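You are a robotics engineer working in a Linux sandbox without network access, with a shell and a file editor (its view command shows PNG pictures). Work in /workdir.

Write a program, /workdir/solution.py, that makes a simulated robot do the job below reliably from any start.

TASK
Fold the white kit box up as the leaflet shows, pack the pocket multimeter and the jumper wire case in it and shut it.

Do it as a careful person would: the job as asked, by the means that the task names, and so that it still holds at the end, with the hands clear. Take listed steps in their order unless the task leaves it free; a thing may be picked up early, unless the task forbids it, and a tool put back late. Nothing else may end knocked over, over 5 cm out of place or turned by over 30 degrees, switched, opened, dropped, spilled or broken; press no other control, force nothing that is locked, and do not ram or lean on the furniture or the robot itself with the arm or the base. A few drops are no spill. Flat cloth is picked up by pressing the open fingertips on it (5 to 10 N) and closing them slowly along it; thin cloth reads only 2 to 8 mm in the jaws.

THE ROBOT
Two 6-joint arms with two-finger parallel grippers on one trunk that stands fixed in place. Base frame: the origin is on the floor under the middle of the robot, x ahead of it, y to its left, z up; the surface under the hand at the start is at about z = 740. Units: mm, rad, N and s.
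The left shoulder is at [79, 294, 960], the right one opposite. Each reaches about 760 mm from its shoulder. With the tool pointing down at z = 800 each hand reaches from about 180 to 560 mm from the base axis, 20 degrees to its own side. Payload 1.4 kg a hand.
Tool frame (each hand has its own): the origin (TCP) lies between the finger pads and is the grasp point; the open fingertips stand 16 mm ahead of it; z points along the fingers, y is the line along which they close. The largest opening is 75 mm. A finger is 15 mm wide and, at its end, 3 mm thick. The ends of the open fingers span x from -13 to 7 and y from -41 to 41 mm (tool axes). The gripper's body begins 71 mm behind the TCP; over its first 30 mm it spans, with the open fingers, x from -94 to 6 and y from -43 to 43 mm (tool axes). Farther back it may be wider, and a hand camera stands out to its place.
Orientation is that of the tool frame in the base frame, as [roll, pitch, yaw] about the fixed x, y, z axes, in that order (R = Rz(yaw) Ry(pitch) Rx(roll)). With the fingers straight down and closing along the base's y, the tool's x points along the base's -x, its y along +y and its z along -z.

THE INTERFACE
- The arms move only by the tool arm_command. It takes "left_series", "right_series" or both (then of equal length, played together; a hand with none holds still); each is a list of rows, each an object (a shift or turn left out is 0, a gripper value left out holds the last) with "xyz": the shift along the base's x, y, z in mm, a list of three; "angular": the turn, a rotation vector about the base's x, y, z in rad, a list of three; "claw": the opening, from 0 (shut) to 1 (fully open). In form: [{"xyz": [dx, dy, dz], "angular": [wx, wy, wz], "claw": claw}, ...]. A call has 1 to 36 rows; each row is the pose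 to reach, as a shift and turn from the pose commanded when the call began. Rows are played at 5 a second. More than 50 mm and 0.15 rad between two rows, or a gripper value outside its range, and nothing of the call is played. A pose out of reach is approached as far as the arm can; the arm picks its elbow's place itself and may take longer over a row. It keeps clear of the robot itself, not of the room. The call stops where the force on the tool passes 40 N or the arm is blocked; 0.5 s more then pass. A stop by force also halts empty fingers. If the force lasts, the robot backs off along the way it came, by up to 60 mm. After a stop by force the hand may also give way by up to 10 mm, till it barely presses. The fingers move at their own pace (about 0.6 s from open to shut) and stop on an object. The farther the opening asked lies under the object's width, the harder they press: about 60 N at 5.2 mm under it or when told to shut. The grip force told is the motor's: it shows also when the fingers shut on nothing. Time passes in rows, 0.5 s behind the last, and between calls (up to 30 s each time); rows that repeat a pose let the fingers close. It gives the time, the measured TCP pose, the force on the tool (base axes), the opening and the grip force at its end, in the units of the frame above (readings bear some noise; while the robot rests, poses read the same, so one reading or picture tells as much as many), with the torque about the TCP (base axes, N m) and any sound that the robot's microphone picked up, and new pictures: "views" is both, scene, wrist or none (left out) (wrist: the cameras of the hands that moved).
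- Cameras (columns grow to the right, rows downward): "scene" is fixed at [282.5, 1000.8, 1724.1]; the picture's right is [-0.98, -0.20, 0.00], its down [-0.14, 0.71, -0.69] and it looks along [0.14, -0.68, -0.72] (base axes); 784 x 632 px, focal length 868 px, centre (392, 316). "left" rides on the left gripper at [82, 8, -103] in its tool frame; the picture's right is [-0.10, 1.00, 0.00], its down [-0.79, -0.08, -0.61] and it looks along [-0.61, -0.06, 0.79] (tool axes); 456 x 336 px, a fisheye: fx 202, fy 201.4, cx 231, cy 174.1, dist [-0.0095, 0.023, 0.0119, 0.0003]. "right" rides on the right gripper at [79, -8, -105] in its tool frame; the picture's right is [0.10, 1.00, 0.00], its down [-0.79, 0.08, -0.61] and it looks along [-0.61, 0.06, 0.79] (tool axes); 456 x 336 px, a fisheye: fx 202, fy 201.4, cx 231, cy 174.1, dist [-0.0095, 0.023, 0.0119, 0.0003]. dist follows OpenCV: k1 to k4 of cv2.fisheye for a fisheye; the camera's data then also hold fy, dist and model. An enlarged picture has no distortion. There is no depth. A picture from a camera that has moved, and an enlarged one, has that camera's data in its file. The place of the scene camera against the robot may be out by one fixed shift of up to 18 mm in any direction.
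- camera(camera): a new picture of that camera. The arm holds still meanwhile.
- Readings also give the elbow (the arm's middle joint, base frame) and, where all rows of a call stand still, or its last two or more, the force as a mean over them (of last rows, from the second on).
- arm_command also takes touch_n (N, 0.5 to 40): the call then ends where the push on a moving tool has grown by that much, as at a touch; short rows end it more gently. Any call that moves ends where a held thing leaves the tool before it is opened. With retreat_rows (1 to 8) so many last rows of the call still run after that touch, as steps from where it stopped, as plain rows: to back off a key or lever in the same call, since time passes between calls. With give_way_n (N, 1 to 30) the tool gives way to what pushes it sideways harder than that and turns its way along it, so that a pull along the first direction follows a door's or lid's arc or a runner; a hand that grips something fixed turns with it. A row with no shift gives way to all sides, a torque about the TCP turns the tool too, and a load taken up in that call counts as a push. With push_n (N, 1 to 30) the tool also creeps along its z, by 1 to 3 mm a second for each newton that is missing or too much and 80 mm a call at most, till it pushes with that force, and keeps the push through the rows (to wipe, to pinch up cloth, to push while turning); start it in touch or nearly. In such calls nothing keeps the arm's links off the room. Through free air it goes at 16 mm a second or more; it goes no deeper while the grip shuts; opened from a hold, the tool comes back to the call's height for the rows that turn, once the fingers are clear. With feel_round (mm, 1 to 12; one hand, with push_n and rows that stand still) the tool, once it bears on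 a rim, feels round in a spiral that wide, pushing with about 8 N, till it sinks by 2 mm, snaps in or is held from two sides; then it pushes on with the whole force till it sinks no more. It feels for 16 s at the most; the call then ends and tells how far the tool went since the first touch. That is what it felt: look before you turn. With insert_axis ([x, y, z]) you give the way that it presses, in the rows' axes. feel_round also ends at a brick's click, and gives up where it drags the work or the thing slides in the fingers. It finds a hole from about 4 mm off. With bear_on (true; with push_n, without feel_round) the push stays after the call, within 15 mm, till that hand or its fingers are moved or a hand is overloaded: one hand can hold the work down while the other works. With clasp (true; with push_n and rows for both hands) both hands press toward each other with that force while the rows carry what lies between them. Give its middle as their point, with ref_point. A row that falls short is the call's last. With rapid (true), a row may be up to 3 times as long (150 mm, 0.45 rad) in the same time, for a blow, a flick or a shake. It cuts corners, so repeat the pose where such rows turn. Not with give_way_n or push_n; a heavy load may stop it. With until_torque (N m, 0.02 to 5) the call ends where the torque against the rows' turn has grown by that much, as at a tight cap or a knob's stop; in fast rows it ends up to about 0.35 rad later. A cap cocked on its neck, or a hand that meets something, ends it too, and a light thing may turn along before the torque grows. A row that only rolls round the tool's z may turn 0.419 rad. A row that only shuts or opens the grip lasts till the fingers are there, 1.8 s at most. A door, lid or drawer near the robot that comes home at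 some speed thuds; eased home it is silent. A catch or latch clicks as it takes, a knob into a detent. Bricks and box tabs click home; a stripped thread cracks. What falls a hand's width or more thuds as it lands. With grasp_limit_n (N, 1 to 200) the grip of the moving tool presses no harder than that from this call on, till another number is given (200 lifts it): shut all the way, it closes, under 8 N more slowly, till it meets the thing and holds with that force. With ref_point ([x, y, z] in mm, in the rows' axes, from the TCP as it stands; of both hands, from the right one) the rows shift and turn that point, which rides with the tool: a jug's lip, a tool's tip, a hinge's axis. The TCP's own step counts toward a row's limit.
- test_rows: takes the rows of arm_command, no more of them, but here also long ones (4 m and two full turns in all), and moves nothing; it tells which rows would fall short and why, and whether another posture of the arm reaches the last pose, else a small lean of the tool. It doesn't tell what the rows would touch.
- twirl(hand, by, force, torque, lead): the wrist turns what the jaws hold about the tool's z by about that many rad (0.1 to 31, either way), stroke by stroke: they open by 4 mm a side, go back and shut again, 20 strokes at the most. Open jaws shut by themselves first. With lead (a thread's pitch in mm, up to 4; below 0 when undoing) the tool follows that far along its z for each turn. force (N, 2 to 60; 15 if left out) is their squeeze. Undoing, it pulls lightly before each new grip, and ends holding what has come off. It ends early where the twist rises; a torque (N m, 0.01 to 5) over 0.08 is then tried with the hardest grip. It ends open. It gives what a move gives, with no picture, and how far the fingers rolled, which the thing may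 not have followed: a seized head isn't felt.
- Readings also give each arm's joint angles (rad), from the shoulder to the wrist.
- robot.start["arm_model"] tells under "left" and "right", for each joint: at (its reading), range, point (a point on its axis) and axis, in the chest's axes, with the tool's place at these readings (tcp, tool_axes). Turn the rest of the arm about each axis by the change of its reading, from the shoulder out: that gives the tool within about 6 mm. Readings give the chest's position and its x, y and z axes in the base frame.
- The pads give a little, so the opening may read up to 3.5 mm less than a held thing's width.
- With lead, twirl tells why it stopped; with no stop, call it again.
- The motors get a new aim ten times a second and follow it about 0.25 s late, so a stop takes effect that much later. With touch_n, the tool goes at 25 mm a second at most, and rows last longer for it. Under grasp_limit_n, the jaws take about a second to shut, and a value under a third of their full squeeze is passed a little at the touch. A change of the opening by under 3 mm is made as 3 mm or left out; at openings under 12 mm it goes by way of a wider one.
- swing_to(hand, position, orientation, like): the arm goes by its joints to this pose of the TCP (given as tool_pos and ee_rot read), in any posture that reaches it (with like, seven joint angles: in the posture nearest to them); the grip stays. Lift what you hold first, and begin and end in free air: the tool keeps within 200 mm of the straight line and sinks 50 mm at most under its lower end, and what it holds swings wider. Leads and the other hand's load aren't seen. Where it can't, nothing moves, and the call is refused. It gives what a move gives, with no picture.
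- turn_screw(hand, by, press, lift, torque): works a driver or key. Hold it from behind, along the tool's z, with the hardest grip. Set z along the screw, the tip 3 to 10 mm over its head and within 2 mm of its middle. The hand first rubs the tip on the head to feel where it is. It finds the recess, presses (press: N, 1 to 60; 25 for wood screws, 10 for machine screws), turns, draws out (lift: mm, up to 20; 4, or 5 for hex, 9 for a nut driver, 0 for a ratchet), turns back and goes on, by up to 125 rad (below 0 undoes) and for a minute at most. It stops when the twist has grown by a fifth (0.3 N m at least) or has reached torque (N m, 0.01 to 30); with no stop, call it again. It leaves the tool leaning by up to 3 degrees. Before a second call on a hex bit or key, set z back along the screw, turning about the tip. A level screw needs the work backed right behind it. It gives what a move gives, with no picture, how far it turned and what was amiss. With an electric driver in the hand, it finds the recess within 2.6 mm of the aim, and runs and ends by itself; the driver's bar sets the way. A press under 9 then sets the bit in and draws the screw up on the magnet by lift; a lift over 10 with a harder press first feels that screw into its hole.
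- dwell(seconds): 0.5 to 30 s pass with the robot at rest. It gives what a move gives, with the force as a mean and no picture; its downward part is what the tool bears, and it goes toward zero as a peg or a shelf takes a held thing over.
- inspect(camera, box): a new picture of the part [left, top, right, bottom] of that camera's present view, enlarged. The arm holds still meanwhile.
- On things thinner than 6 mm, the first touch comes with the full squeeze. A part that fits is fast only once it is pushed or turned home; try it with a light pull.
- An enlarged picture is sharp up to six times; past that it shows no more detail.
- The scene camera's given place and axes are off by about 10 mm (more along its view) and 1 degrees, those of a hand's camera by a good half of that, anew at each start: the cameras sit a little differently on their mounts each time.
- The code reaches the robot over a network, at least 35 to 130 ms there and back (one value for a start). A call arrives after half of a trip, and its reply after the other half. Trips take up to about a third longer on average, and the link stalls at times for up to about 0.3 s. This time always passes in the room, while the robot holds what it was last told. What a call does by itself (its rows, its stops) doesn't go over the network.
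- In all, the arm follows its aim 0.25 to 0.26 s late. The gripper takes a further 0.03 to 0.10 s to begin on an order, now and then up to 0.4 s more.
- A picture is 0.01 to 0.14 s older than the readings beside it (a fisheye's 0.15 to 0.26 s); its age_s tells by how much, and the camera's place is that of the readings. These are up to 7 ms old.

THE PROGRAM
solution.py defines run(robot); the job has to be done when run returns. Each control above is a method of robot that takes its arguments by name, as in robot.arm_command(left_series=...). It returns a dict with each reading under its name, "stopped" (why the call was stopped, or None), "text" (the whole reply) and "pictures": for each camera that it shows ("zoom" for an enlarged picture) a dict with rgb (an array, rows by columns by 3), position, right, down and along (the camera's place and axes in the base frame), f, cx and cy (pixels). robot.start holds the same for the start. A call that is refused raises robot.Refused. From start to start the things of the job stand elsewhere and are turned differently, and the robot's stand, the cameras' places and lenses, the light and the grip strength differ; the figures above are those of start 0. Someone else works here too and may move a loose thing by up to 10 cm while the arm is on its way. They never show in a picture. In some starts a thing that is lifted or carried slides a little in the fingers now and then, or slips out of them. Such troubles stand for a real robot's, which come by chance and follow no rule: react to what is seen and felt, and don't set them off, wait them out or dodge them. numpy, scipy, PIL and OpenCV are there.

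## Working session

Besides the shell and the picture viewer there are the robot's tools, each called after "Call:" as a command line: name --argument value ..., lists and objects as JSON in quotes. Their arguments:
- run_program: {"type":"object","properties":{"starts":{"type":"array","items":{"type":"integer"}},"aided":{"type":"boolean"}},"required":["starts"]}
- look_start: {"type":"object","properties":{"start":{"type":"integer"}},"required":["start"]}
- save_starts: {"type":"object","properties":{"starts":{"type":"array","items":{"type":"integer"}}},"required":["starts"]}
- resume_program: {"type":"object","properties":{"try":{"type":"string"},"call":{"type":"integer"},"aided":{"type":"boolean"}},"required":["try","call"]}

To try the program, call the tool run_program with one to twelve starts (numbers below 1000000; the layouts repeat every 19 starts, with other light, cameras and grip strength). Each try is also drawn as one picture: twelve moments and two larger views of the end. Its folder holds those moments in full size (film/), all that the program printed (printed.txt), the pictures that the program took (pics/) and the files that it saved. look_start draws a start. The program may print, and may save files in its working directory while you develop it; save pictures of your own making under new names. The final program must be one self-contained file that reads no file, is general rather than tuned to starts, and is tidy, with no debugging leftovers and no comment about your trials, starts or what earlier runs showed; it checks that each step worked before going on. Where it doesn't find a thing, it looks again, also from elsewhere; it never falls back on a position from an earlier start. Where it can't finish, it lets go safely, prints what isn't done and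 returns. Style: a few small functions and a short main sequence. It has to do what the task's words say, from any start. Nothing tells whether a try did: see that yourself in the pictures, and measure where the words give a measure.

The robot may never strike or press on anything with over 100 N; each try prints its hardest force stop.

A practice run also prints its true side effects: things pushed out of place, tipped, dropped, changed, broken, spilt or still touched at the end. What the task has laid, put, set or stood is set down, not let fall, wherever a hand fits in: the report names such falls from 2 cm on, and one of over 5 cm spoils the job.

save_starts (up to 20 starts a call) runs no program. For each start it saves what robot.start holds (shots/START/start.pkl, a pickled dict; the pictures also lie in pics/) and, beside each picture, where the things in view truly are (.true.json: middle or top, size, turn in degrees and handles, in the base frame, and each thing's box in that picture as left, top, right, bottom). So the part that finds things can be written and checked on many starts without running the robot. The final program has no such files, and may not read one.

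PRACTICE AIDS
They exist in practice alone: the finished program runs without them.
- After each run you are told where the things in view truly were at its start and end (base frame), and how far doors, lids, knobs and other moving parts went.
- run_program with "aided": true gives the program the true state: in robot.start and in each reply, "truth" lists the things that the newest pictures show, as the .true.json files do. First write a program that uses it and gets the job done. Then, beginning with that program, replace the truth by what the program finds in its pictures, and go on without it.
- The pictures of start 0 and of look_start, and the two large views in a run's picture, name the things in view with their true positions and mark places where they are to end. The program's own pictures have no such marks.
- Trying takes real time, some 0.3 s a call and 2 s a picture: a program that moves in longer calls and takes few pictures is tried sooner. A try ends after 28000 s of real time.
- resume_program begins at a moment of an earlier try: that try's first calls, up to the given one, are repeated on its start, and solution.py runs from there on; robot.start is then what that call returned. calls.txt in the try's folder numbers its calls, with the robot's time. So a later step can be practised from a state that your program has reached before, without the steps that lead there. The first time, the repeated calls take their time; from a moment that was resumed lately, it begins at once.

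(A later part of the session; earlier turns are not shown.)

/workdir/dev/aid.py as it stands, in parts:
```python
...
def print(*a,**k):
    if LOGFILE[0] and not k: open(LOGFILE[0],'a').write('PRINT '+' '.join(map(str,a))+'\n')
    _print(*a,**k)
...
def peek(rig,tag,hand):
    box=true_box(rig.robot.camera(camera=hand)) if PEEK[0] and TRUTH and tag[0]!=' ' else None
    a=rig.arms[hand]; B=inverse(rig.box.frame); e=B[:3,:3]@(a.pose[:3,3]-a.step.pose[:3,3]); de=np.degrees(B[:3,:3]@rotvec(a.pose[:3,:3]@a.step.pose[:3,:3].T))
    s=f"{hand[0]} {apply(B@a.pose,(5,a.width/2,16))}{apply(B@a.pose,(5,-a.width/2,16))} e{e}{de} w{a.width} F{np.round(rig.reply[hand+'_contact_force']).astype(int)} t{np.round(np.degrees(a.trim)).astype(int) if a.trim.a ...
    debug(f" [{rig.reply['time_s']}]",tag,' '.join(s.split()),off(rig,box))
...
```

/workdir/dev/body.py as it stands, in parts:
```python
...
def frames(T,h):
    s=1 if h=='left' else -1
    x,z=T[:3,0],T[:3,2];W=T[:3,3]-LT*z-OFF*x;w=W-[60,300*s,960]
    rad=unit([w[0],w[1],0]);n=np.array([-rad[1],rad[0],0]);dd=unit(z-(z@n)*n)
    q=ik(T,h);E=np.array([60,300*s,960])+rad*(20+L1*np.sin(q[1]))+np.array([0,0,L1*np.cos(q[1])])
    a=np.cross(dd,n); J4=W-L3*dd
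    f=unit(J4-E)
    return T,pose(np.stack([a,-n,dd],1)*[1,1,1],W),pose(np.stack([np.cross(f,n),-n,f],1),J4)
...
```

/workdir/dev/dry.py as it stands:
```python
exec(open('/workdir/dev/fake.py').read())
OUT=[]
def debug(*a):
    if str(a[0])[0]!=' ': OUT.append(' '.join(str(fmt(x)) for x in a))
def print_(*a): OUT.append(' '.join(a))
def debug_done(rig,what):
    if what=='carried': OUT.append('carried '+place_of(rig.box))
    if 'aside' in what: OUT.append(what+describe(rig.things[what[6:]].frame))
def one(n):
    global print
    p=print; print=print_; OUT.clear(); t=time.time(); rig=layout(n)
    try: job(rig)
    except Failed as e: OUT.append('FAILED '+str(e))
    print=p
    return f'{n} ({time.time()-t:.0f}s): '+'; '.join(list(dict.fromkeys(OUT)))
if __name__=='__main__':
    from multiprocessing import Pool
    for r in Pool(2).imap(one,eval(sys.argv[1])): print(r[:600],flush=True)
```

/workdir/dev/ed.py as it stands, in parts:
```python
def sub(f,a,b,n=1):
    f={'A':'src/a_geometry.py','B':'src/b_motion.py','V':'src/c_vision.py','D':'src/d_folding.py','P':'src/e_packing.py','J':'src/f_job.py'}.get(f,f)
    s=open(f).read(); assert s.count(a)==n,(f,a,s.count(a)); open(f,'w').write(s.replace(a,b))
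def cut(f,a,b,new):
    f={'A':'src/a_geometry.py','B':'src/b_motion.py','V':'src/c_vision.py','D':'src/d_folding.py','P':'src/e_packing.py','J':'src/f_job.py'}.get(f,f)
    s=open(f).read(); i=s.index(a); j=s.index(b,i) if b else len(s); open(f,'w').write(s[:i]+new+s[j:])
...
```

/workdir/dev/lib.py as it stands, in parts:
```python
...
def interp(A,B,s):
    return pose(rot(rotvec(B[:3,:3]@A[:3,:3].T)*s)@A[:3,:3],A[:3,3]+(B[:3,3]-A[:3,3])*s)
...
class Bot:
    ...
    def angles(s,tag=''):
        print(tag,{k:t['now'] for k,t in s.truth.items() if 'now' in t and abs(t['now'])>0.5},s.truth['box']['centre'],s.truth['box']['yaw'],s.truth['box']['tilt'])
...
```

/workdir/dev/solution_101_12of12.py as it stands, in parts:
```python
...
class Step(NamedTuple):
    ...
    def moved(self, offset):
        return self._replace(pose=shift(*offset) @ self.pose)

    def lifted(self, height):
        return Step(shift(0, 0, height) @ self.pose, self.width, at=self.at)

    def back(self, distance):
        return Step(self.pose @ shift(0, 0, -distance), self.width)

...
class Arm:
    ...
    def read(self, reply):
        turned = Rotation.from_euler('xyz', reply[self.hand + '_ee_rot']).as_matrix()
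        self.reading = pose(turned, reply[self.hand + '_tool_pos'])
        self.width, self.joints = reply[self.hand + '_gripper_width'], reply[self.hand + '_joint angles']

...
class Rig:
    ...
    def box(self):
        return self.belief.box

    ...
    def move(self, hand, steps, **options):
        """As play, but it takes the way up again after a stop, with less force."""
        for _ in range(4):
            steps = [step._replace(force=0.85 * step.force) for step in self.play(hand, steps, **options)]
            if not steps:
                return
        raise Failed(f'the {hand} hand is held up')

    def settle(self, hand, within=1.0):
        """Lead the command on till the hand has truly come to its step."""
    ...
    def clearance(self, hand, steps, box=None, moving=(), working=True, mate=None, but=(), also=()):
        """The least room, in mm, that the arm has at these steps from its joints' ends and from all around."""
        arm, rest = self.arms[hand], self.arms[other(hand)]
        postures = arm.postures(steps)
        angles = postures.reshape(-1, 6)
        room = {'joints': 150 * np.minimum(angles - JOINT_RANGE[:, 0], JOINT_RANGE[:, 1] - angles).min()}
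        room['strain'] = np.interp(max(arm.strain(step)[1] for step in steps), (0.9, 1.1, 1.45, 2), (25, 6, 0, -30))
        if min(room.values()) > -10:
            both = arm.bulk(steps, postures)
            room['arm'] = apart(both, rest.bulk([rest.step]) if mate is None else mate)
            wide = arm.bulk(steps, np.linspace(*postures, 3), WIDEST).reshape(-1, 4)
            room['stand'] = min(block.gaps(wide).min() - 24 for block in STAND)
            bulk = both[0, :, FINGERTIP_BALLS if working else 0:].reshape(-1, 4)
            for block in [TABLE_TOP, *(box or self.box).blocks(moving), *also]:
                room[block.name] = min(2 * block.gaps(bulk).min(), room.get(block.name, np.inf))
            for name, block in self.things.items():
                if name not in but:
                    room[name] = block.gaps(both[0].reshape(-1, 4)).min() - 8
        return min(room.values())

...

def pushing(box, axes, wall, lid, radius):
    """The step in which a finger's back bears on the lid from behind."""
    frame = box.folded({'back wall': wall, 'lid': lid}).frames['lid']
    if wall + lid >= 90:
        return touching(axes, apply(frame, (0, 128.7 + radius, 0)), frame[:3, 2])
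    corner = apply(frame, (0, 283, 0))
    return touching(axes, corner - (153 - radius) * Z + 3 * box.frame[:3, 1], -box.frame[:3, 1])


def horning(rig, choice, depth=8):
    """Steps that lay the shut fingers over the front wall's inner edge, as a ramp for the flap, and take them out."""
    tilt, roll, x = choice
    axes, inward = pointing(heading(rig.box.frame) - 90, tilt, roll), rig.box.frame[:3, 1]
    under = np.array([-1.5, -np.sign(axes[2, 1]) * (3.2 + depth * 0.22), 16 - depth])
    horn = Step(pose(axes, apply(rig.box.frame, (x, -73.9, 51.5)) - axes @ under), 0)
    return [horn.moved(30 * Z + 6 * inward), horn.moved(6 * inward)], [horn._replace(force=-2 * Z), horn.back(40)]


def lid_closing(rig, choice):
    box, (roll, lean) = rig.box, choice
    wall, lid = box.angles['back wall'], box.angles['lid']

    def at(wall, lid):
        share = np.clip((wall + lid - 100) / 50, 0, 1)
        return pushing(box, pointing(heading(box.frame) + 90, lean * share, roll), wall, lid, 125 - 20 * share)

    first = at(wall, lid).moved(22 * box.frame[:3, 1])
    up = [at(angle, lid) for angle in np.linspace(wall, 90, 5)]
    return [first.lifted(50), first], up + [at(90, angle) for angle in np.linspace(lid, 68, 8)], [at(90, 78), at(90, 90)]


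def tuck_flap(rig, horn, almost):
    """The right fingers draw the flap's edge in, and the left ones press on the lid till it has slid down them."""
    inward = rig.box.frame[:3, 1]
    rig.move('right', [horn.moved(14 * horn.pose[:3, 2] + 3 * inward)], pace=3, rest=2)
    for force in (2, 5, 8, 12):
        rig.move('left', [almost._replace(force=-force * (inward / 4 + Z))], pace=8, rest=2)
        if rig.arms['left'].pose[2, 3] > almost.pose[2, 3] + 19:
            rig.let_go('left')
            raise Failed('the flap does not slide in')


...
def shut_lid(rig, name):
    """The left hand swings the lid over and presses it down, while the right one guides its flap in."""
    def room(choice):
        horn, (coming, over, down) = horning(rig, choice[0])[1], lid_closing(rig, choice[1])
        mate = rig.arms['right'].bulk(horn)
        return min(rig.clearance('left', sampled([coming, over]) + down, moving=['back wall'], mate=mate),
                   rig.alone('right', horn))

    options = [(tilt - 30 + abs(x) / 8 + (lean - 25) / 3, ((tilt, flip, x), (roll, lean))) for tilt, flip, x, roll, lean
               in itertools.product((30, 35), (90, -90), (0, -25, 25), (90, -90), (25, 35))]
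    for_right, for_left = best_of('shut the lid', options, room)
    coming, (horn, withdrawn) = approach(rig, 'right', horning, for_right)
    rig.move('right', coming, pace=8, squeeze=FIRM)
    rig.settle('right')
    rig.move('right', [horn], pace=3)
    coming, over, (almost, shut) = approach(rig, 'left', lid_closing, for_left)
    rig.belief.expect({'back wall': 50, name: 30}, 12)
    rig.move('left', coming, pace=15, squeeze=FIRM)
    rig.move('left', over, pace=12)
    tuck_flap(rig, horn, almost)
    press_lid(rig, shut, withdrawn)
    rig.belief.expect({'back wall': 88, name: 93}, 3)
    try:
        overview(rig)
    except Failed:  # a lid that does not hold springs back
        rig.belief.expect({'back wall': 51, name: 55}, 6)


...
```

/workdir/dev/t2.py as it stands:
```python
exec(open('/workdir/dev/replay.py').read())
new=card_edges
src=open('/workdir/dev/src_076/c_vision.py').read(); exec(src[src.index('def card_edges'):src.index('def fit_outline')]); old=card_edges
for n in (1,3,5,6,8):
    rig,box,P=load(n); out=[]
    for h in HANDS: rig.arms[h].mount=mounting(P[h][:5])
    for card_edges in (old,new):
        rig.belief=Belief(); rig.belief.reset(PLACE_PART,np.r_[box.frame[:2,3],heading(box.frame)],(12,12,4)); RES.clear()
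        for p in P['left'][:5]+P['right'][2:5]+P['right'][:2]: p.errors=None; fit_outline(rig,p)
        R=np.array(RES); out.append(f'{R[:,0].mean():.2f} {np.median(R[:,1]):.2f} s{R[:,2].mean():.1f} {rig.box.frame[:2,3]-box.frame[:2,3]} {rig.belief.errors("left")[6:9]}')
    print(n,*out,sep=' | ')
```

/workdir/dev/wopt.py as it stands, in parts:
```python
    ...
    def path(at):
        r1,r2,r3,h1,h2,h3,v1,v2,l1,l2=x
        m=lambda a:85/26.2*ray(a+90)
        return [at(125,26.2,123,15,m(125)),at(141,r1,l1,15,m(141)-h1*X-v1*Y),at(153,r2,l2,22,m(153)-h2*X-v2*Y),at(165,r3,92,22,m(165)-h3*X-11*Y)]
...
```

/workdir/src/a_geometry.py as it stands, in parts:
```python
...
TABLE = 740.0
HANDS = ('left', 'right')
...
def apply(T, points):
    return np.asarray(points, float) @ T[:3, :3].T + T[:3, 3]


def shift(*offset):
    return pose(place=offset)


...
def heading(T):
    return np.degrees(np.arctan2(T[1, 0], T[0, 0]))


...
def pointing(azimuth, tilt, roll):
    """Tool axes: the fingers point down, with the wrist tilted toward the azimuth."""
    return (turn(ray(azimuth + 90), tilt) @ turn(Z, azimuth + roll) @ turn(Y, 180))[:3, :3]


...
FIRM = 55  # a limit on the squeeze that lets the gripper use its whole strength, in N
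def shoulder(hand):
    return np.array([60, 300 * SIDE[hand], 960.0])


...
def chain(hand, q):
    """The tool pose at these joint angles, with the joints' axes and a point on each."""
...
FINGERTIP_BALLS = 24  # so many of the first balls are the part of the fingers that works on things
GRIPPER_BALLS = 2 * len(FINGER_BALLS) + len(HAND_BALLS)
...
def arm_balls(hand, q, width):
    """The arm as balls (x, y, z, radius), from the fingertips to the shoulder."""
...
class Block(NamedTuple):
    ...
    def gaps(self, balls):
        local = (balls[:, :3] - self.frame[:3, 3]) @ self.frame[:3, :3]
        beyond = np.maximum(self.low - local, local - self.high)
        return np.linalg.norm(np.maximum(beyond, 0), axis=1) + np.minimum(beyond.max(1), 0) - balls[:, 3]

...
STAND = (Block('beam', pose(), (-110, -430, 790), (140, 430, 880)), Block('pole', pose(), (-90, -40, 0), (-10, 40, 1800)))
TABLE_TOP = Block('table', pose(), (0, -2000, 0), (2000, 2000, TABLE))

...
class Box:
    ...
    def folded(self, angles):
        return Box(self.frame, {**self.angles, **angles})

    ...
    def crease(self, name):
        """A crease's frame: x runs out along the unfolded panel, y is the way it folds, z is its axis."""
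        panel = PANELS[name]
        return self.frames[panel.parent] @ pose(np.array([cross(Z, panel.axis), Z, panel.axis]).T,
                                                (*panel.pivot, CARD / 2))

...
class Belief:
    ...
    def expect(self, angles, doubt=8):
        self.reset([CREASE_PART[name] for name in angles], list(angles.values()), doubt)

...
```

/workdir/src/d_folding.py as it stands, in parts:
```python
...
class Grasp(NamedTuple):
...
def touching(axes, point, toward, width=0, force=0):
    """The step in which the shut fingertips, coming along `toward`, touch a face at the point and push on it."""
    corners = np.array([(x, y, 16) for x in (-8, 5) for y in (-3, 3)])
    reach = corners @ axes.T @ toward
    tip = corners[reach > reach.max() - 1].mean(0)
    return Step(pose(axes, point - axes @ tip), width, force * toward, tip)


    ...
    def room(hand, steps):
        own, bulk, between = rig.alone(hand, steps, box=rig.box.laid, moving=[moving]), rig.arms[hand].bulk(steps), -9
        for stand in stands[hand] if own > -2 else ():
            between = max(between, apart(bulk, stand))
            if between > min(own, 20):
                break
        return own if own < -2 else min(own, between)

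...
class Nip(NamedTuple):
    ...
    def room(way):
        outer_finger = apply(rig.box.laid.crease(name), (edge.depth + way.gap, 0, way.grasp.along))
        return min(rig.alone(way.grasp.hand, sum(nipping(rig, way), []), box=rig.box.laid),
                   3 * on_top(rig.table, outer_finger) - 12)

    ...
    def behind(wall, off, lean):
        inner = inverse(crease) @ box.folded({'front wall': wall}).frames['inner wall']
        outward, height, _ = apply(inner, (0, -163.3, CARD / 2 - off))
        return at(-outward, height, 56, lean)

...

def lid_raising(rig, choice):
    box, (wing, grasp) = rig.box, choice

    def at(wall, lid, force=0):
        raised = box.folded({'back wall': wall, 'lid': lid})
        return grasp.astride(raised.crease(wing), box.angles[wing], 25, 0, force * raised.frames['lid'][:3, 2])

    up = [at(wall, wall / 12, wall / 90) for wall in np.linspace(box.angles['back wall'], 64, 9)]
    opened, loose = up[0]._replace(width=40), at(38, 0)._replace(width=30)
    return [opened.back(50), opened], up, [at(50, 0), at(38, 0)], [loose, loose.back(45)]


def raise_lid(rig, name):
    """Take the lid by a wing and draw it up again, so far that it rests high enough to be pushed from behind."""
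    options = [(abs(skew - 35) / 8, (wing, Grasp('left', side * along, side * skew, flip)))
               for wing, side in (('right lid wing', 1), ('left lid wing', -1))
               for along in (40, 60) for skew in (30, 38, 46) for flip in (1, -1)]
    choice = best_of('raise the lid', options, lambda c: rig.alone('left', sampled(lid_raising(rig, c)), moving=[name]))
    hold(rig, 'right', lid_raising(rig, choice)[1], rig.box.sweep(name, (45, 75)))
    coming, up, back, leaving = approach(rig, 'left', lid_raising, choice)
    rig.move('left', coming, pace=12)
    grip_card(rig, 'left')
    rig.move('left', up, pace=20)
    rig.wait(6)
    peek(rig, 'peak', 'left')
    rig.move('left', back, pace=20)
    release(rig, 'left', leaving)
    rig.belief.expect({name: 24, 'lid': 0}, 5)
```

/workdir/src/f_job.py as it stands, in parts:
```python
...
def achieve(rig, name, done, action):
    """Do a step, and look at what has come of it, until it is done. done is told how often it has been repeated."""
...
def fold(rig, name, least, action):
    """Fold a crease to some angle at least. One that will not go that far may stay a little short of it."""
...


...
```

View /workdir/m.png

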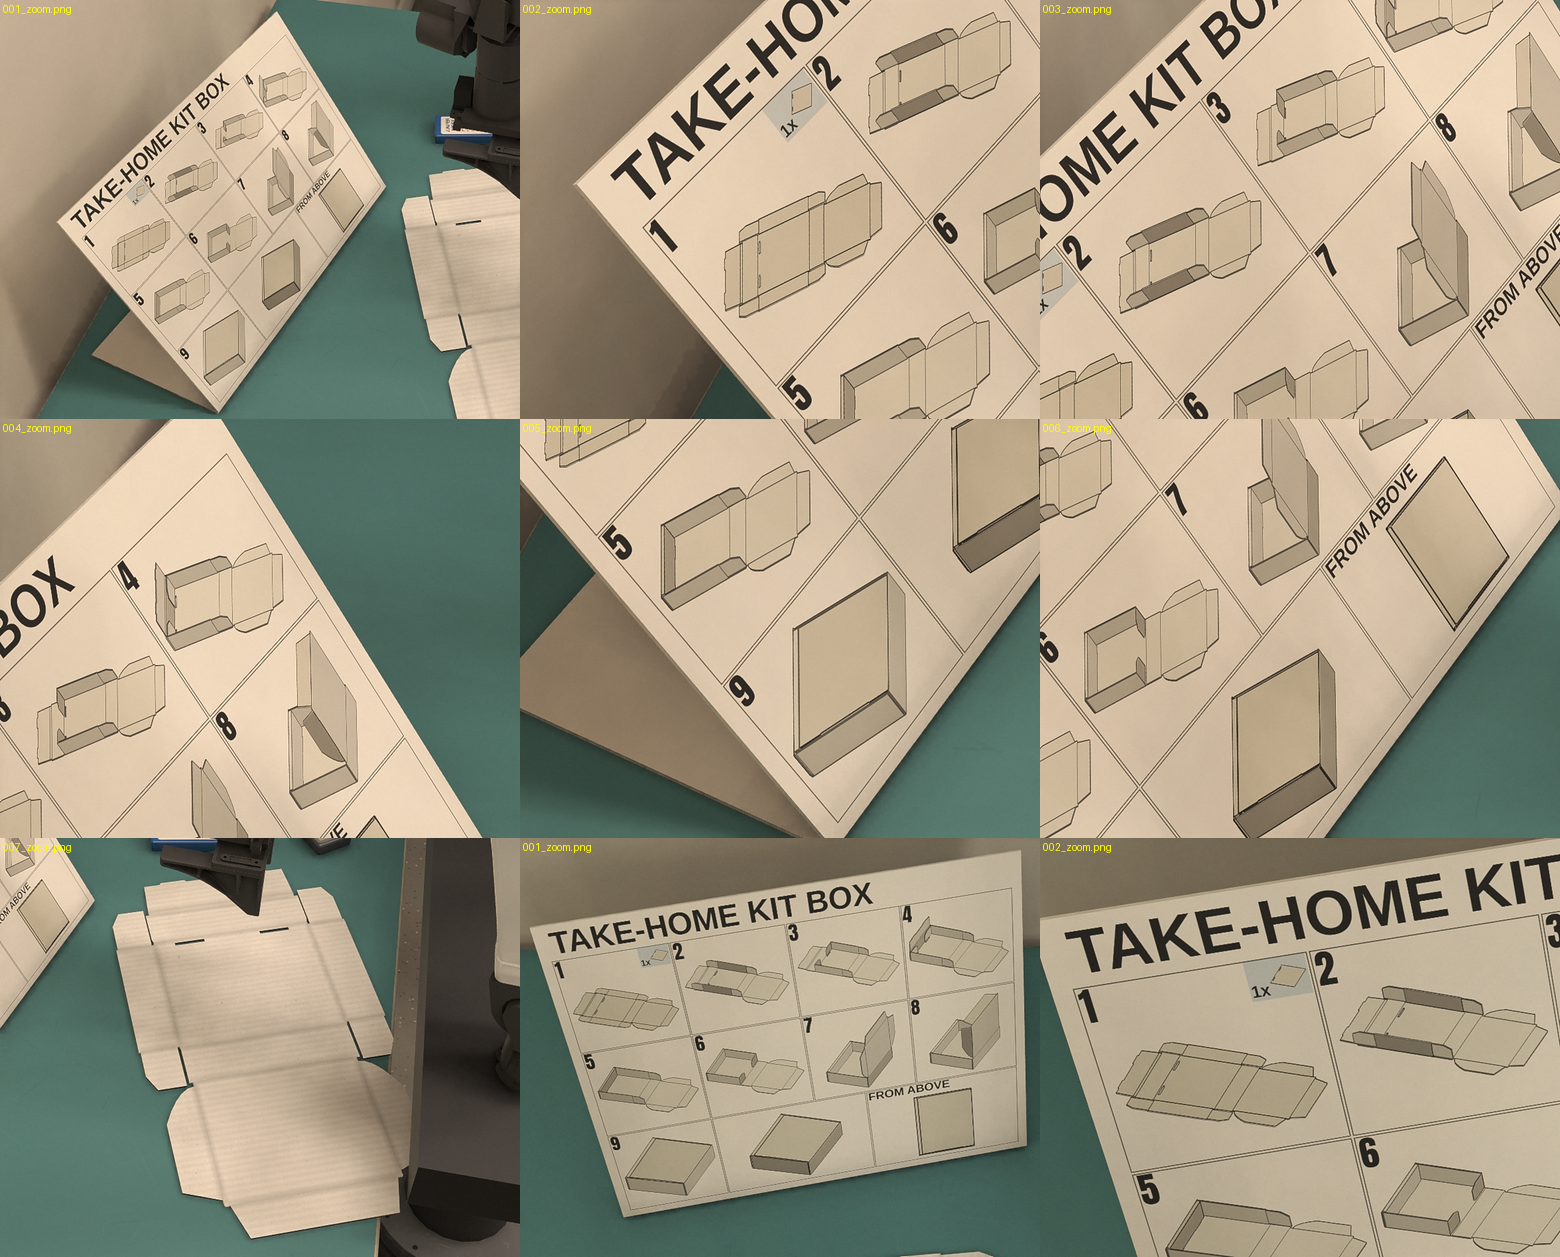

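```bash
cd /workdir; cat dev/build.py | head -60; cat /tmp/t2.py | head -60; cat dev/dry2.py | head -80; grep -n "def debug_travel" -A12 dev/*.py | head -30
```

```text
"""python dev/build.py [dev 'go(robot,batch=True)'] -> solution.py"""
import glob,re,sys
src=''.join(open(f).read() for f in sorted(glob.glob('/workdir/src/*.py')))
if len(sys.argv)>1 and sys.argv[1]=='dev':
    aid=open('/workdir/dev/aid.py').read()
    aid=re.sub(r"for f in sorted\(glob.glob\('/workdir/src.*\n",'',aid)
    out=src+'\n\n'+aid+f"\ndef run(robot): {sys.argv[2] if len(sys.argv)>2 else 'go(robot,batch=True)'}\n"
else:
    out=re.sub(r'(?m)^ *(debug\w*|peek)\(.*\n','',src)
    out=out.replace("        self.tightest = min(room, key=room.get)\n        return room[self.tightest]","        return min(room.values())")
    assert not re.search('debug|peek|tightest|describe',out)
open('/workdir/solution.py','w').write(out); print(len(out.split('\n')),'lines')
exec(open("/workdir/dev/dry2.py").read().split("\nif __name__")[0])
def debug(*a):
    if 'plan' in str(a[0]) or str(a[0])[0]!=' ': OUT.append(' '.join(str(fmt(x)) for x in a))
def two(name):
    global print
    p=print; print=print_; OUT.clear()
    rig=layout(name)
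    rig.belief.expect({**{k:89 for k in PANELS if 'side' in k or 'ear' in k},**LOCKED},1)
    rig.belief.reset(PLACE_PART,(382,55,-2),1)
    g,_=station(rig,'left back ear'); rig.belief.reset(PLACE_PART,(*g[:2,3],heading(g)),1)
    for k,x in zip(ITEM_SIZES,(330,450)): rig.things[k]=item_at(k,on_table(x,-280,0))
    try:
        fold(rig, 'lid flap', 68, bend_flap)
        for n in ('right lid wing', 'left lid wing'): fold(rig, n, 93, bend)
        fold(rig, 'back wall', 18, raise_lid)
        if len(sys.argv)>1: pack_up(rig); shut_up(rig)
    except Failed as e: OUT.append('FAILED '+str(e))
    print=p
    return name+' '+describe(rig.things['leaflet'].frame)+'\n   '+'\n   '.join(re.sub(r' z\[.*\]','',o) for o in dict.fromkeys(OUT) if 'look' not in o)
from multiprocessing import Pool
for r in Pool(2).imap(two,['096_start58','096_start60']): print(r,flush=True)
# dry run from the state after the survey of an earlier try
exec(open('/workdir/dev/dry.py').read().split("if __name__")[0])
def layout(name):
    _,S,_=pickle.load(open(f'/workdir/runs/{name}/shot011.pkl','rb'))
    rig=fake_rig(*S[2][0][PLACE_PART]); rig.table=S[0]['table']; rig.things={k:Block(*b) for k,b in S[3].items()}
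    return rig
if __name__=='__main__':
    from multiprocessing import Pool
    for r in Pool(2).imap(one,sys.argv[1:]): print(r[:700],flush=True)
dev/aid.py:125:def debug_travel(rig,hand,way,room):
dev/aid.py-126-    if room<4: rig.clearance(hand,way,working=False); debug('travel',hand,room,rig.tightest)
dev/aid.py-127-def debug_plan(what,choice,room_of):
dev/aid.py-128-    if choice is not None:
dev/aid.py-129-        r=room_of(choice); debug('plan' if r<3 else ' plan',what,describe(choice),r,RIG[0].tightest)
dev/aid.py-130-
dev/aid.py-131-def debug_stop(rig,hand,reply,part):
dev/aid.py-132-    arm=rig.arms[hand]; row=re.search(r'row (\d+)',reply['stopped'] or reply['text']); k=min(int(row[1]),len(part))-1 if row else 0
dev/aid.py-133-    q=joints_for(hand,part[k][0]); m=joints_for(hand,arm.reading)
dev/aid.py-134-    debug('STOP',reply['time_s'],(reply['stopped'] or '')[11:75],[l[-32:] for l in reply['text'].split('\n') if 'reach' in l],f'{k+1}/{len(part)}','q',np.round(np.degrees(q)).astype(int),'dq',np.round(np.degrees(q-m)).astype(int),'gap',round(np.linalg.norm(part[k][0][:3,3]-arm.reading[:3,3])),'F',np.round(reply[hand+'_contact_force']).astype(int))
dev/aid.py-135-
dev/aid.py-136-def test(rig):
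dev/aid.py-137-    "from a state before the case is packed: let it go at chosen places, as a trial of finding and taking it again"
```

```bash
cd /workdir; cat > /tmp/s1.py <<'E'
import sys
src=''.join(open(f'/workdir/src/{n}.py').read() for n in ('a_geometry',))
exec(src)
np.set_printoptions(precision=0,suppress=True,linewidth=150)
for q6 in (-20,-10,4,12,25):
    q=np.radians([15,-7,143,38,95,q6])
    T,axes,pts=chain('left',q)
    b=arm_balls('left',q,56)
    g=b[:GRIPPER_BALLS]; up=b[-3:]
    d=cdist(g[:,:3],up[:,:3])-g[:,3:]-up[:,3]
    i,j=np.unravel_index(d.argmin(),d.shape)
    print(q6,T[:3,3],T[:3,0].round(2)*100,T[:3,2].round(2)*100,d.min().round(),g[i],up[j],[round(bl.gaps(b).min()) for bl in STAND], b[STAND[0].gaps(b).argmin()])
print(pts)
E
python /tmp/s1.py; grep -h STOP runs/09[3-9]*/log.txt | grep short | awk '{$2="";print}' | cut -c1-150 | head -30
```

```text
-20 [246. 281. 846.] [-82.  57.  -7.] [ 12.   6. -99.] 87.0 [156. 327. 954.  20.] [  67.  298. 1065.   38.] [56, 220] [156. 327. 954.  20.]
-10 [242. 274. 845.] [-90.  42.  -9.] [ 12.   6. -99.] 80.0 [145. 306. 951.  20.] [  67.  298. 1065.   38.] [51, 220] [145. 306. 951.  20.]
4 [239. 264. 844.] [-98.  19. -11.] [ 12.   6. -99.] 79.0 [135. 275. 948.  20.] [  67.  298. 1065.   38.] [48, 220] [135. 275. 948.  20.]
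12 [238. 258. 844.] [-99.   5. -12.] [ 12.   6. -99.] 84.0 [133. 256. 947.  20.] [  67.  298. 1065.   38.] [47, 220] [133. 256. 947.  20.]
25 [239. 248. 843.] [-98. -17. -13.] [ 12.   6. -99.] 98.0 [135. 225. 945.  20.] [  67.  298. 1065.   38.] [45, 215] [135. 225. 945.  20.]
[[  60.  300.  960.]
 [  79.  295.  960.]
 [  48.  303. 1222.]
 [ 254.  248. 1088.]
 [ 262.  246. 1014.]
 [ 262.  246. 1014.]]
STOP  ['; short by 3.0 mm and 0.017 rad)'] 25/25 q [ 55 34 97 76 114 -35] dq [ 1 2 -2 2 1 1] gap 6 F [ 0 4 -2]
STOP  ['; short by 3.0 mm and 0.017 rad)'] 7/7 q [ 55 34 97 76 114 -35] dq [ 1 1 -2 2 1 1] gap 7 F [-1 4 -3]
STOP  ['; short by 6.0 mm and 0.035 rad)'] 25/25 q [ 55 32 100 74 114 -40] dq [ 1 3 -4 3 1 2] gap 9 F [0 1 0]
STOP  ['; short by 6.0 mm and 0.035 rad)'] 6/6 q [ 55 32 100 74 114 -40] dq [ 2 3 -4 3 1 2] gap 11 F [ 0 2 -2]
STOP  ['; short by 6.0 mm and 0.052 rad)'] 9/9 q [ 55 32 100 75 114 -40] dq [ 2 3 -3 3 1 2] gap 10 F [ 0 2 -2]
STOP  ['; short by 6.0 mm and 0.052 rad)'] 9/9 q [ 55 32 100 75 114 -40] dq [ 1 3 -4 3 1 2] gap 9 F [-2 5 -2]
STOP  ['; short by 6.0 mm and 0.017 rad)'] 3/6 q [ 68 58 78 45 88 -25] dq [ 0 4 2 -2 -2 0] gap 43 F [ 1 1 14]
STOP  [' short by 15.0 mm and 0.035 rad)'] 4/6 q [ 68 59 77 46 88 -25] dq [ 0 4 2 -2 -2 0] gap 48 F [ 2 1 10]
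STOP  [' short by 10.0 mm and 0.017 rad)'] 3/5 q [ 68 58 78 46 88 -25] dq [ 0 3 2 -1 -2 0] gap 37 F [ 1 -1 9]
STOP  [' short by 12.0 mm and 0.035 rad)'] 3/4 q [ 68 58 77 46 88 -25] dq [ 0 4 2 -1 -2 0] gap 40 F [1 0 8]
STOP  ['; short by 7.0 mm and 0.017 rad)'] 3/4 q [ 68 58 77 46 89 -25] dq [ 0 3 2 -1 -2 0] gap 36 F [ 0 -1 8]
STOP  [' short by 11.0 mm and 0.017 rad)'] 3/6 q [ 68 59 77 45 88 -25] dq [ 0 4 2 -2 -2 0] gap 44 F [ 0 0 10]
STOP  ['; short by 9.0 mm and 0.017 rad)'] 3/6 q [ 68 58 77 46 88 -25] dq [ 0 3 2 -1 -2 0] gap 35 F [1 1 8]
STOP  ['; short by 5.0 mm and 0.017 rad)'] 3/5 q [ 68 58 77 46 88 -25] dq [ 0 4 2 -1 -1 0] gap 38 F [ 2 2 10]
STOP  [' short by 14.0 mm and 0.035 rad)'] 3/4 q [ 68 58 77 46 88 -25] dq [ 0 4 2 -2 -2 0] gap 41 F [1 2 8]
STOP  ['; short by 8.0 mm and 0.017 rad)'] 3/4 q [ 68 57 78 45 88 -25] dq [ 0 3 2 -1 -2 0] gap 35 F [1 0 9]
STOP  [' short by 11.0 mm and 0.017 rad)'] 3/6 q [ 68 59 77 46 88 -25] dq [ 0 4 2 -2 -2 0] gap 45 F [ 2 0 11]
STOP  ['; short by 7.0 mm and 0.017 rad)'] 3/6 q [ 68 58 77 46 89 -25] dq [ 0 4 2 -1 -1 0] gap 37 F [ 2 2 10]
STOP  ['; short by 5.0 mm and 0.017 rad)'] 3/5 q [ 68 58 77 46 88 -25] dq [ 0 4 2 -1 -1 0] gap 37 F [0 0 9]
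STOP  [' short by 12.0 mm and 0.035 rad)'] 3/4 q [ 68 58 78 45 88 -25] dq [ 0 4 2 -1 -2 0] gap 41 F [1 0 9]
STOP  ['; short by 4.0 mm and 0.017 rad)'] 3/4 q [ 68 58 77 46 88 -25] dq [ 0 4 2 -2 -2 1] gap 37 F [2 4 9]
STOP  ['; short by 4.0 mm and 0.017 rad)'] 3/6 q [ 68 58 78 45 88 -25] dq [ 0 4 2 -2 -2 0] gap 43 F [ 2 1 12]
STOP  ['; short by 7.0 mm and 0.017 rad)'] 3/6 q [ 68 58 77 46 88 -25] dq [ 0 4 1 -1 -1 0] gap 37 F [2 5 8]
STOP  ['; short by 8.0 mm and 0.017 rad)'] 3/5 q [ 68 58 77 46 89 -25] dq [ 0 3 2 -1 -2 0] gap 39 F [ 2 4 11]
STOP  ['; short by 8.0 mm and 0.017 rad)'] 3/4 q [ 68 58 78 45 88 -25] dq [ 0 4 2 -1 -2 0] gap 40 F [1 2 9]
STOP  ['; short by 4.0 mm and 0.017 rad)'] 3/4 q [ 68 58 77 46 88 -25] dq [ 0 3 2 -1 -2 0] gap 36 F [ 2 1 10]
STOP  [' short by 10.0 mm and 0.017 rad)'] 3/6 q [ 68 59 78 45 88 -25] dq [ 0 4 2 -2 -2 0] gap 44 F [ 2 1 10]
STOP  ['dy; short by 3.0 mm and 0.0 rad)'] 3/6 q [ 68 57 78 45 88 -25] dq [ 0 3 1 -1 -2 0] gap 35 F [ 3 2 11]
STOP  ['; short by 5.0 mm and 0.017 rad)'] 3/5 q [ 68 58 78 45 88 -25] dq [ 0 3 2 -2 -2 0] gap 39 F [ 2 2 11]
STOP  [' short by 12.0 mm and 0.035 rad)'] 3/4 q [ 68 58 78 46 88 -25] dq [ 0 4 2 -2 -2 0] gap 41 F [2 3 9]
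```

```bash
cd /workdir; for r in runs/096_start*; do echo $r $(grep -h "plan raise the left lid\|plan bend the left lid\|travel" $r/log.txt | sed 's/ plan //; s/left lid wing//g' | tr '\n' '|'); done; grep -h STOP runs/09[3-9]*/log.txt runs/10*/log.txt | grep short | grep -o "q \[[^]]*\] dq" | awk '{gsub(/[][]/," "); if ($4>125) print}' | head
```

```text
runs/096_start57 raise the left -80 0 1 16.8 stand|bend the left -65 0 -1 25.0 strain|
runs/096_start58 raise the left -80 0 1 13.4 stand|bend the left -65 0 -1 25.0 strain|
runs/096_start59 raise the left -80 0 1 16.5 stand|bend the left -65 0 -1 25.0 strain|
runs/096_start60 raise the left -50 0 -1 18.3 strain|bend the left -65 0 -1 25.0 strain|
runs/096_start61 raise the left -65 0 -1 20.3 strain|bend the left -65 0 -1 25.0 strain|
runs/096_start62 raise the left -50 0 -1 16.2 stand|bend the left -65 0 -1 25.0 strain|
runs/096_start63 travel right -3.2 joints|raise the left -80 0 1 19.3 stand|bend the left -65 0 -1 25.0 strain|
runs/096_start64 travel right 3.9 joints|travel right 1.1 joints|raise the left -80 0 1 12.4 stand|bend the left -65 0 -1 24.7 stand|travel right -35.4 joints|
runs/096_start67 raise the left -80 0 1 16.2 stand|bend the left -65 0 -1 25.0 strain|
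runs/096_start71 raise the left -80 0 1 5.5 stand|bend the left -65 0 -1 25.0 strain|
runs/096_start74 raise the left -80 0 1 10.0 stand|bend the left -65 0 -1 25.0 strain|
runs/096_start79 raise the left -50 0 -1 17.2 strain|bend the left -65 0 -1 25.0 strain|
q   20  14 155  22 106 112  dq
q   15  -7 143  38  95   4  dq
q   15  -7 143  38  95   4  dq
q   15  -7 143  38  95   4  dq
q   15  -7 143  38  95   4  dq
```

```bash
cd /workdir; grep -n "^def go" -A45 dev/aid.py; for r in runs/096_start5[789] runs/096_start6[01]; do grep -h "raise_lid back\|^ look" $r/log.txt | grep -A3 raise_lid | grep -o " bw=[-0-9]*\| l=[-0-9]*" | tr '\n' ' '; echo; done; cat dev/ed.py
```

```text
112:def go(robot,stop=None,count=1,f=None,batch=False):
113-    BATCH[0]=batch
114-    if stop: STOP[:]=[stop,count]
115-    try: (f or job)(begin(robot))
116-    except Enough: pass
117-    except Failed as e: print('FAILED',e)
118-LAST={}
119-def begin(robot):
120-    rig=Rig(robot); RIG[0]=rig; rig.reply=robot.start; LOGFILE[0]='log.txt'
121-    if robot.start['time_s']>0:
122-        near=[f for f in sorted(glob.glob('/workdir/dev/states/*.pkl'),key=os.path.getmtime) if (np.abs(nums(f)-nums(key(robot.start)))<[1.5]+[.6]*6).all()]
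123-        restore(rig,pickle.load(open(near[-1],'rb'))); LAST.update(rig.box.angles)
124-    return rig
125-def debug_travel(rig,hand,way,room):
126-    if room<4: rig.clearance(hand,way,working=False); debug('travel',hand,room,rig.tightest)
127-def debug_plan(what,choice,room_of):
128-    if choice is not None:
129-        r=room_of(choice); debug('plan' if r<3 else ' plan',what,describe(choice),r,RIG[0].tightest)
130-
131-def debug_stop(rig,hand,reply,part):
132-    arm=rig.arms[hand]; row=re.search(r'row (\d+)',reply['stopped'] or reply['text']); k=min(int(row[1]),len(part))-1 if row else 0
133-    q=joints_for(hand,part[k][0]); m=joints_for(hand,arm.reading)
134-    debug('STOP',reply['time_s'],(reply['stopped'] or '')[11:75],[l[-32:] for l in reply['text'].split('\n') if 'reach' in l],f'{k+1}/{len(part)}','q',np.round(np.degrees(q)).astype(int),'dq',np.round(np.degrees(q-m)).astype(int),'gap',round(np.linalg.norm(part[k][0][:3,3]-arm.reading[:3,3])),'F',np.round(reply[hand+'_contact_force']).astype(int))
135-
136-def test(rig):
137-    "from a state before the case is packed: let it go at chosen places, as a trial of finding and taking it again"
138-    global bear
139-    keep=bear; spots=list(DROPS)
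140-    def dropping(rig,name,steps,pace):
141-        if pace==25 and spots:
142-            y=spots.pop(0); ys=np.array([apply(inverse(rig.box.frame),s.pose[:3,3])[1] for s in steps])
143-            k=int(np.argmax(ys>y)); a,b=steps[max(k-1,0)],steps[k]
144-            keep(rig,name,steps[:k]+[a.toward(b,np.clip((y-ys[k-1])/(ys[k]-ys[k-1]+1e-6),0,1)) if k else b],pace)
145-            rig.grip('right',70); peek(rig,'dropped','right'); debug('item',TRUTH[name]['centre'],TRUTH[name].get('yaw'))
146-            rig.things[name]=item_at(name,on_table(*rig.arms['right'].pose[:2,3],0)); raise Failed('test drop')
147-        keep(rig,name,steps,pace)
148-    bear=dropping
149-    try: job(rig)
150-    finally: bear=keep
151-DROPS=[-105,-55]
152-
 bw=22  l=2  bw=21  l=2  bw=22  l=1 
 bw=22  bw=22  l=2  bw=22  l=2 
 bw=22  bw=20  l=4  bw=22  l=1  bw=20  l=4  bw=22  l=1  bw=20  l=4 
 bw=21  bw=18  l=6  bw=21  l=3  bw=18  l=6  bw=20  l=4 
 bw=23  bw=22  bw=21 
def sub(f,a,b,n=1):
    f={'A':'src/a_geometry.py','B':'src/b_motion.py','V':'src/c_vision.py','D':'src/d_folding.py','P':'src/e_packing.py','J':'src/f_job.py'}.get(f,f)
    s=open(f).read(); assert s.count(a)==n,(f,a,s.count(a)); open(f,'w').write(s.replace(a,b))
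def cut(f,a,b,new):
    f={'A':'src/a_geometry.py','B':'src/b_motion.py','V':'src/c_vision.py','D':'src/d_folding.py','P':'src/e_packing.py','J':'src/f_job.py'}.get(f,f)
    s=open(f).read(); i=s.index(a); j=s.index(b,i) if b else len(s); open(f,'w').write(s[:i]+new+s[j:])
A,B,V,D,P,J='ABVDPJ'
```

```bash
cd /workdir; python - <<'E'
import sys; sys.path.insert(0,'dev')
from ed import *
sub(A,"TABLE_TOP = Block(","FEET = {hand: Block('foot', shift(*shoulder(hand)), (-45, -45, -80), (45, 45, 50)) for hand in HANDS}\nTABLE_TOP = Block(")
sub(B,"            bulk = both[0, :, FINGERTIP_BALLS if","            room['foot'] = FEET[hand].gaps(both[:, :, :GRIPPER_BALLS].reshape(-1, 4)).min() - 12\n            bulk = both[0, :, FINGERTIP_BALLS if")
cut(P,"def pushing(box","def horning(",'''def pushing(box, axes, wall, lid, radius):
    """The step in which a finger's back bears on the lid from behind. A low lid rests on it with its far edge."""
    frame = box.folded({'back wall': wall, 'lid': lid}).frames['lid']
    if wall + lid >= 90:
        return touching(axes, apply(frame, (0, 128.7 + radius, 0)), frame[:3, 2])
    corner, outward = apply(frame, (0, 283, 0)), box.frame[:3, 1]
    beyond = min(153 - radius, (TABLE + 6 - corner[2]) / axes[2, 2])
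    return touching(axes, corner + beyond * (axes[:, 2] + outward / 9), -outward)


''')
cut(P,"def lid_closing(","def tuck_flap(",'''def lid_closing(rig, choice):
    """Steps in which the shut fingers slide under the lid's far edge, swing the lid over and bring it down."""
    box, (roll, scoop, lean) = rig.box, choice
    wall, lid = box.angles['back wall'], box.angles['lid']
    if wall + lid < 45:
        wall, lid = max(wall + lid - 12, 5), 0

    def at(wall, lid):
        tilt, radius = (np.interp(wall + lid, (15, 60, 100, 150), ends) for ends in ((scoop, 0, 0, lean), (125, 125, 125, 105)))
        return pushing(box, pointing(heading(box.frame) + 90, tilt, roll), wall, lid, radius)

    first = at(wall, lid).moved(32 * box.frame[:3, 1])
    up = [at(angle, lid) for angle in np.linspace(wall, 90, 9)]
    return [first.lifted(60), first], up + [at(90, angle) for angle in np.linspace(lid, 68, 8)], [at(90, 78), at(90, 90)]


''')
cut(P,"    options = [(tilt - 30 + abs(x) / 8","    for_right, for_left",'''    options = [(tilt - 30 + abs(x) / 8 + (40 - scoop + lean - 25) / 3, ((tilt, flip, x), (roll, scoop, lean)))
               for tilt, flip, x, roll, scoop, lean
               in itertools.product((30, 35), (90, -90), (0, -25, 25), (90, -90), (40, 25), (25, 35))]
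''')
sub(P,"""    rig.move('left', coming, pace=15, squeeze=FIRM)
    rig.move('left', over, pace=12)
""","""    rig.move('left', coming, pace=15, squeeze=FIRM)
    rig.settle('left', 1.5)
    rig.move('left', over[:1], pace=8)
    peek(rig, 'under', 'left')
    rig.arms['left'].trim *= 0
    rig.move('left', over[1:], pace=12)
""")
sub(J,"    fold(rig, 'back wall', 18, raise_lid)\n","    achieve(rig, 'back wall', lambda repeats: lid_height(rig.box) > 30 - 7 * repeats, raise_lid)\n")
sub(D,"def lid_raising(",'''def lid_height(box):
    return box.crease('lid flap')[2, 3] - TABLE


def lid_raising(''')
sub(D,"so far that it rests high enough to be pushed from behind.","so that it rests high enough for a fingertip to get under it.")
sub(D,"at(38, 0)._replace(width=30)\n    return [opened.back(50), opened], up, [at(50, 0), at(38, 0)], [loose, loose.back(45)]","at(25, 0)._replace(width=30)\n    return [opened.back(50), opened], up, [at(angle, 0) for angle in (50, 38, 25)], [loose, loose.back(45)]")
sub(D,"rig.belief.expect({name: 24, 'lid': 0}, 5)","rig.belief.expect({name: 12, 'lid': 0}, 5)")
E
sed -i "s/fold(rig, 'back wall', 18, raise_lid)/raise_lid(rig,'back wall')/" /tmp/t2.py; time OMP_NUM_THREADS=1 python /tmp/t2.py all
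```

```text
096_start58 @561,109,11
    plan raise the lid flap lid flap left 0 0 -1 24 6 25.0 strain
    plan hold the box 22.7 stand
    plan bend the flap left 0 15 -1 25.0 strain
    plan raise the right lid wing right lid wing left 80 0 -1 24 6 12.4 leaflet
    plan bend the right lid wing left 65 0 -1 25.0 strain
    plan raise the left lid wing left lid wing left -80 0 1 24 6 4.8 stand
    plan bend the left lid wing left -65 0 -1 21.7 joints
    plan raise the lid right lid wing left 40 46 1 23.9 joints
    plan carry the pocket multimeter @419,60,2 1 15 0 0 19.2 right side
    plan carry the jumper wire case @335,58,2 1 0 0 0 12.8 pocket multimeter
    plan shut the lid 30 90 0 -90 40 25 22.7 jumper wire case
096_start60 @690,226,-3
    plan raise the lid flap lid flap left 0 0 -1 24 6 25.0 strain
    plan hold the box 22.8 stand
    plan bend the flap left 0 15 -1 25.0 strain
    plan raise the right lid wing right lid wing left 65 0 -1 24 6 25.0 strain
    plan bend the right lid wing left 65 0 -1 22.8 joints
    plan move the box . left side left 0 0 1 25.0 strain
   carried 402,55,-8.0
    plan raise the left lid wing left lid wing left -65 0 -1 24 6 25.0 strain
    plan hold the box 18.8 strain
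    plan bend the left lid wing left -65 0 -1 25.0 strain
    plan raise the lid left lid wing left -60 -38 1 25.0 strain
    plan hold the box 20.6 right side
   carried 382,55,-2.0
    plan carry the pocket multimeter @424,58,-2 1 15 0 0 19.2 right side
    plan carry the jumper wire case @340,60,-2 1 0 0 0 12.8 pocket multimeter
    plan shut the lid 30 90 0 -90 40 25 22.7 jumper wire case
real	0m9.709s
user	0m16.129s
sys	0m0.054s
```

```bash
cd /workdir; python dev/build.py dev 'go(robot,batch=False)'
```

```text
2286 lines
```

Call:
resume_program --try "096_start58" --call 409 --aided true

```text
start 58: the program ran to its end; ended at 1498 s after 332 calls; force stops 0; side effects: none; picture: runs/103_start58/film.png
truly, at the start (base frame, mm): white kit box middle [266.0, 37.0, 741.0], turned -2.0 degrees; pocket multimeter middle [323.0, -246.0, 751.0], turned -104.0 degrees; white kit box inside top [266.0, 39.0, 743.0], turned -2.0 degrees; jumper wire case middle [484.0, -216.0, 749.0], turned -145.0 degrees; white kit box back wall middle [270.0, 143.0, 741.0], turned to -0.0 degrees (shut 90.0, open 0.0); white kit box front wall middle [262.0, -68.0, 741.0], turned to -0.0 degrees (shut 90.0, open 0.0); white kit box right side middle [386.0, 33.0, 741.0], turned to 0.0 degrees (shut 90.0, open 0.0); white kit box left side middle [146.0, 42.0, 741.0], turned to 0.0 degrees (shut 90.0, open 0.0); white kit box wall top middle [261.0, -95.0, 741.0], turned to -0.0 degrees (shut 90.0, open 0.0); white kit box right back ear middle [390.0, 137.0, 741.0], turned to 0.0 degrees (shut 90.0, open 0.0); white kit box inner wall middle [260.0, -121.0, 741.0], turned to 0.0 degrees (shut 90.0, open 0.0); white kit box right front ear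 middle [381.0, -75.0, 741.0], turned to -0.0 degrees (shut 90.0, open 0.0); white kit box left back ear middle [150.0, 147.0, 741.0], turned to 0.0 degrees (shut 90.0, open 0.0); white kit box left front ear middle [142.0, -65.0, 741.0], turned to -0.0 degrees (shut 90.0, open 0.0); white kit box lid middle [274.0, 242.0, 741.0], turned to 0.0 degrees (shut 90.0, open 0.0); white kit box right lid wing middle [384.0, 241.0, 741.0], turned to 0.0 degrees (shut 90.0, open 0.0)
truly, at the end (base frame, mm): white kit box middle [380.0, 53.0, 741.0], turned -2.0 degrees; white kit box inside top [380.0, 55.0, 743.0], turned -2.0 degrees; white kit box back wall middle [383.0, 135.0, 765.0], turned to 87.4 degrees (shut 90.0, open 0.0)
truly, parts that move: white kit box back wall turns from 90 (shut) to 0 (open) degrees: -0 at the start, -0 to 90.5 on the way, 87.4 at the end; white kit box front wall turns from 90 (shut) to 0 (open) degrees: -0 at the start, -0 to 89.5 on the way, 89.5 at the end; white kit box right side turns from 90 (shut) to 0 (open) degrees: 0 at the start, 0 to 90.5 on the way, 90.3 at the end; white kit box left side turns from 90 (shut) to 0 (open) degrees: 0 at the start, 0 to 91 on the way, 90.6 at the end; white kit box wall top turns from 90 (shut) to 0 (open) degrees: -0 at the start, -0 to 81.5 on the way, 80.3 at the end; white kit box right back ear turns from 90 (shut) to 0 (open) degrees: 0 at the start, 0 to 90 on the way, 89.4 at the end; white kit box inner wall turns from 90 (shut) to 0 (open) degrees: 0 at the start, 0 to 98.7 on the way, 98.7 at the end; white kit box right front ear turns from 90 (shut) to 0 (open) degrees: -0 at the start, -0 to 89.6 on the way, 89.6 at the end
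[969.5] #42 bend_flap lid flap 196/197s2 196/198s1 > wt=77 bw=6 l=-4 lfp=76 374,56,2.0 | d-1,2,0.2 wt=81 bw=3
[1089.0] #45 bend right lid wing 191/194s2 191/194s0 > bw=11 l=-1 rlw=104 374,56,3.0 | d-1,3,0.1 wt=81
[1123.6] #47 carried 166/167s1 166/167s1 > lbe=89 383,56,-1.1 | d-2,4,0.1 wt=81 bw=9
[1270.1] #50 bend left lid wing 128/131s1 129/132s1 > bw=8 llw=103 382,58,-1.6 | d-2,3,0.1 wt=81
[1324.7] #52 raise_lid back wall 173/176s1 173/176s1 > bw=12 382,57,-1.8 | d-2,3,0.1 rbe=88 wt=80
[1378.4] #57 pack pocket multimeter 198/215s2 197/214s1 > 383,58,-1.7 | d-2,2,-0.1 wt=80
[1419.4] #62 pack jumper wire case 196/217s1 196/217s0 > 382,59,-1.6 | d-1,1,-0.2 wt=80
[1490.4] #66 shut_lid lid 168/169s2 168/169s1 162/162s1 164/164s0 > wt=74 bw=88 l=93 382,52,-2.1 | d-3,1,-0.3 wt=80 iw=99 lfp=86
The box is folded up, packed and shut.
```

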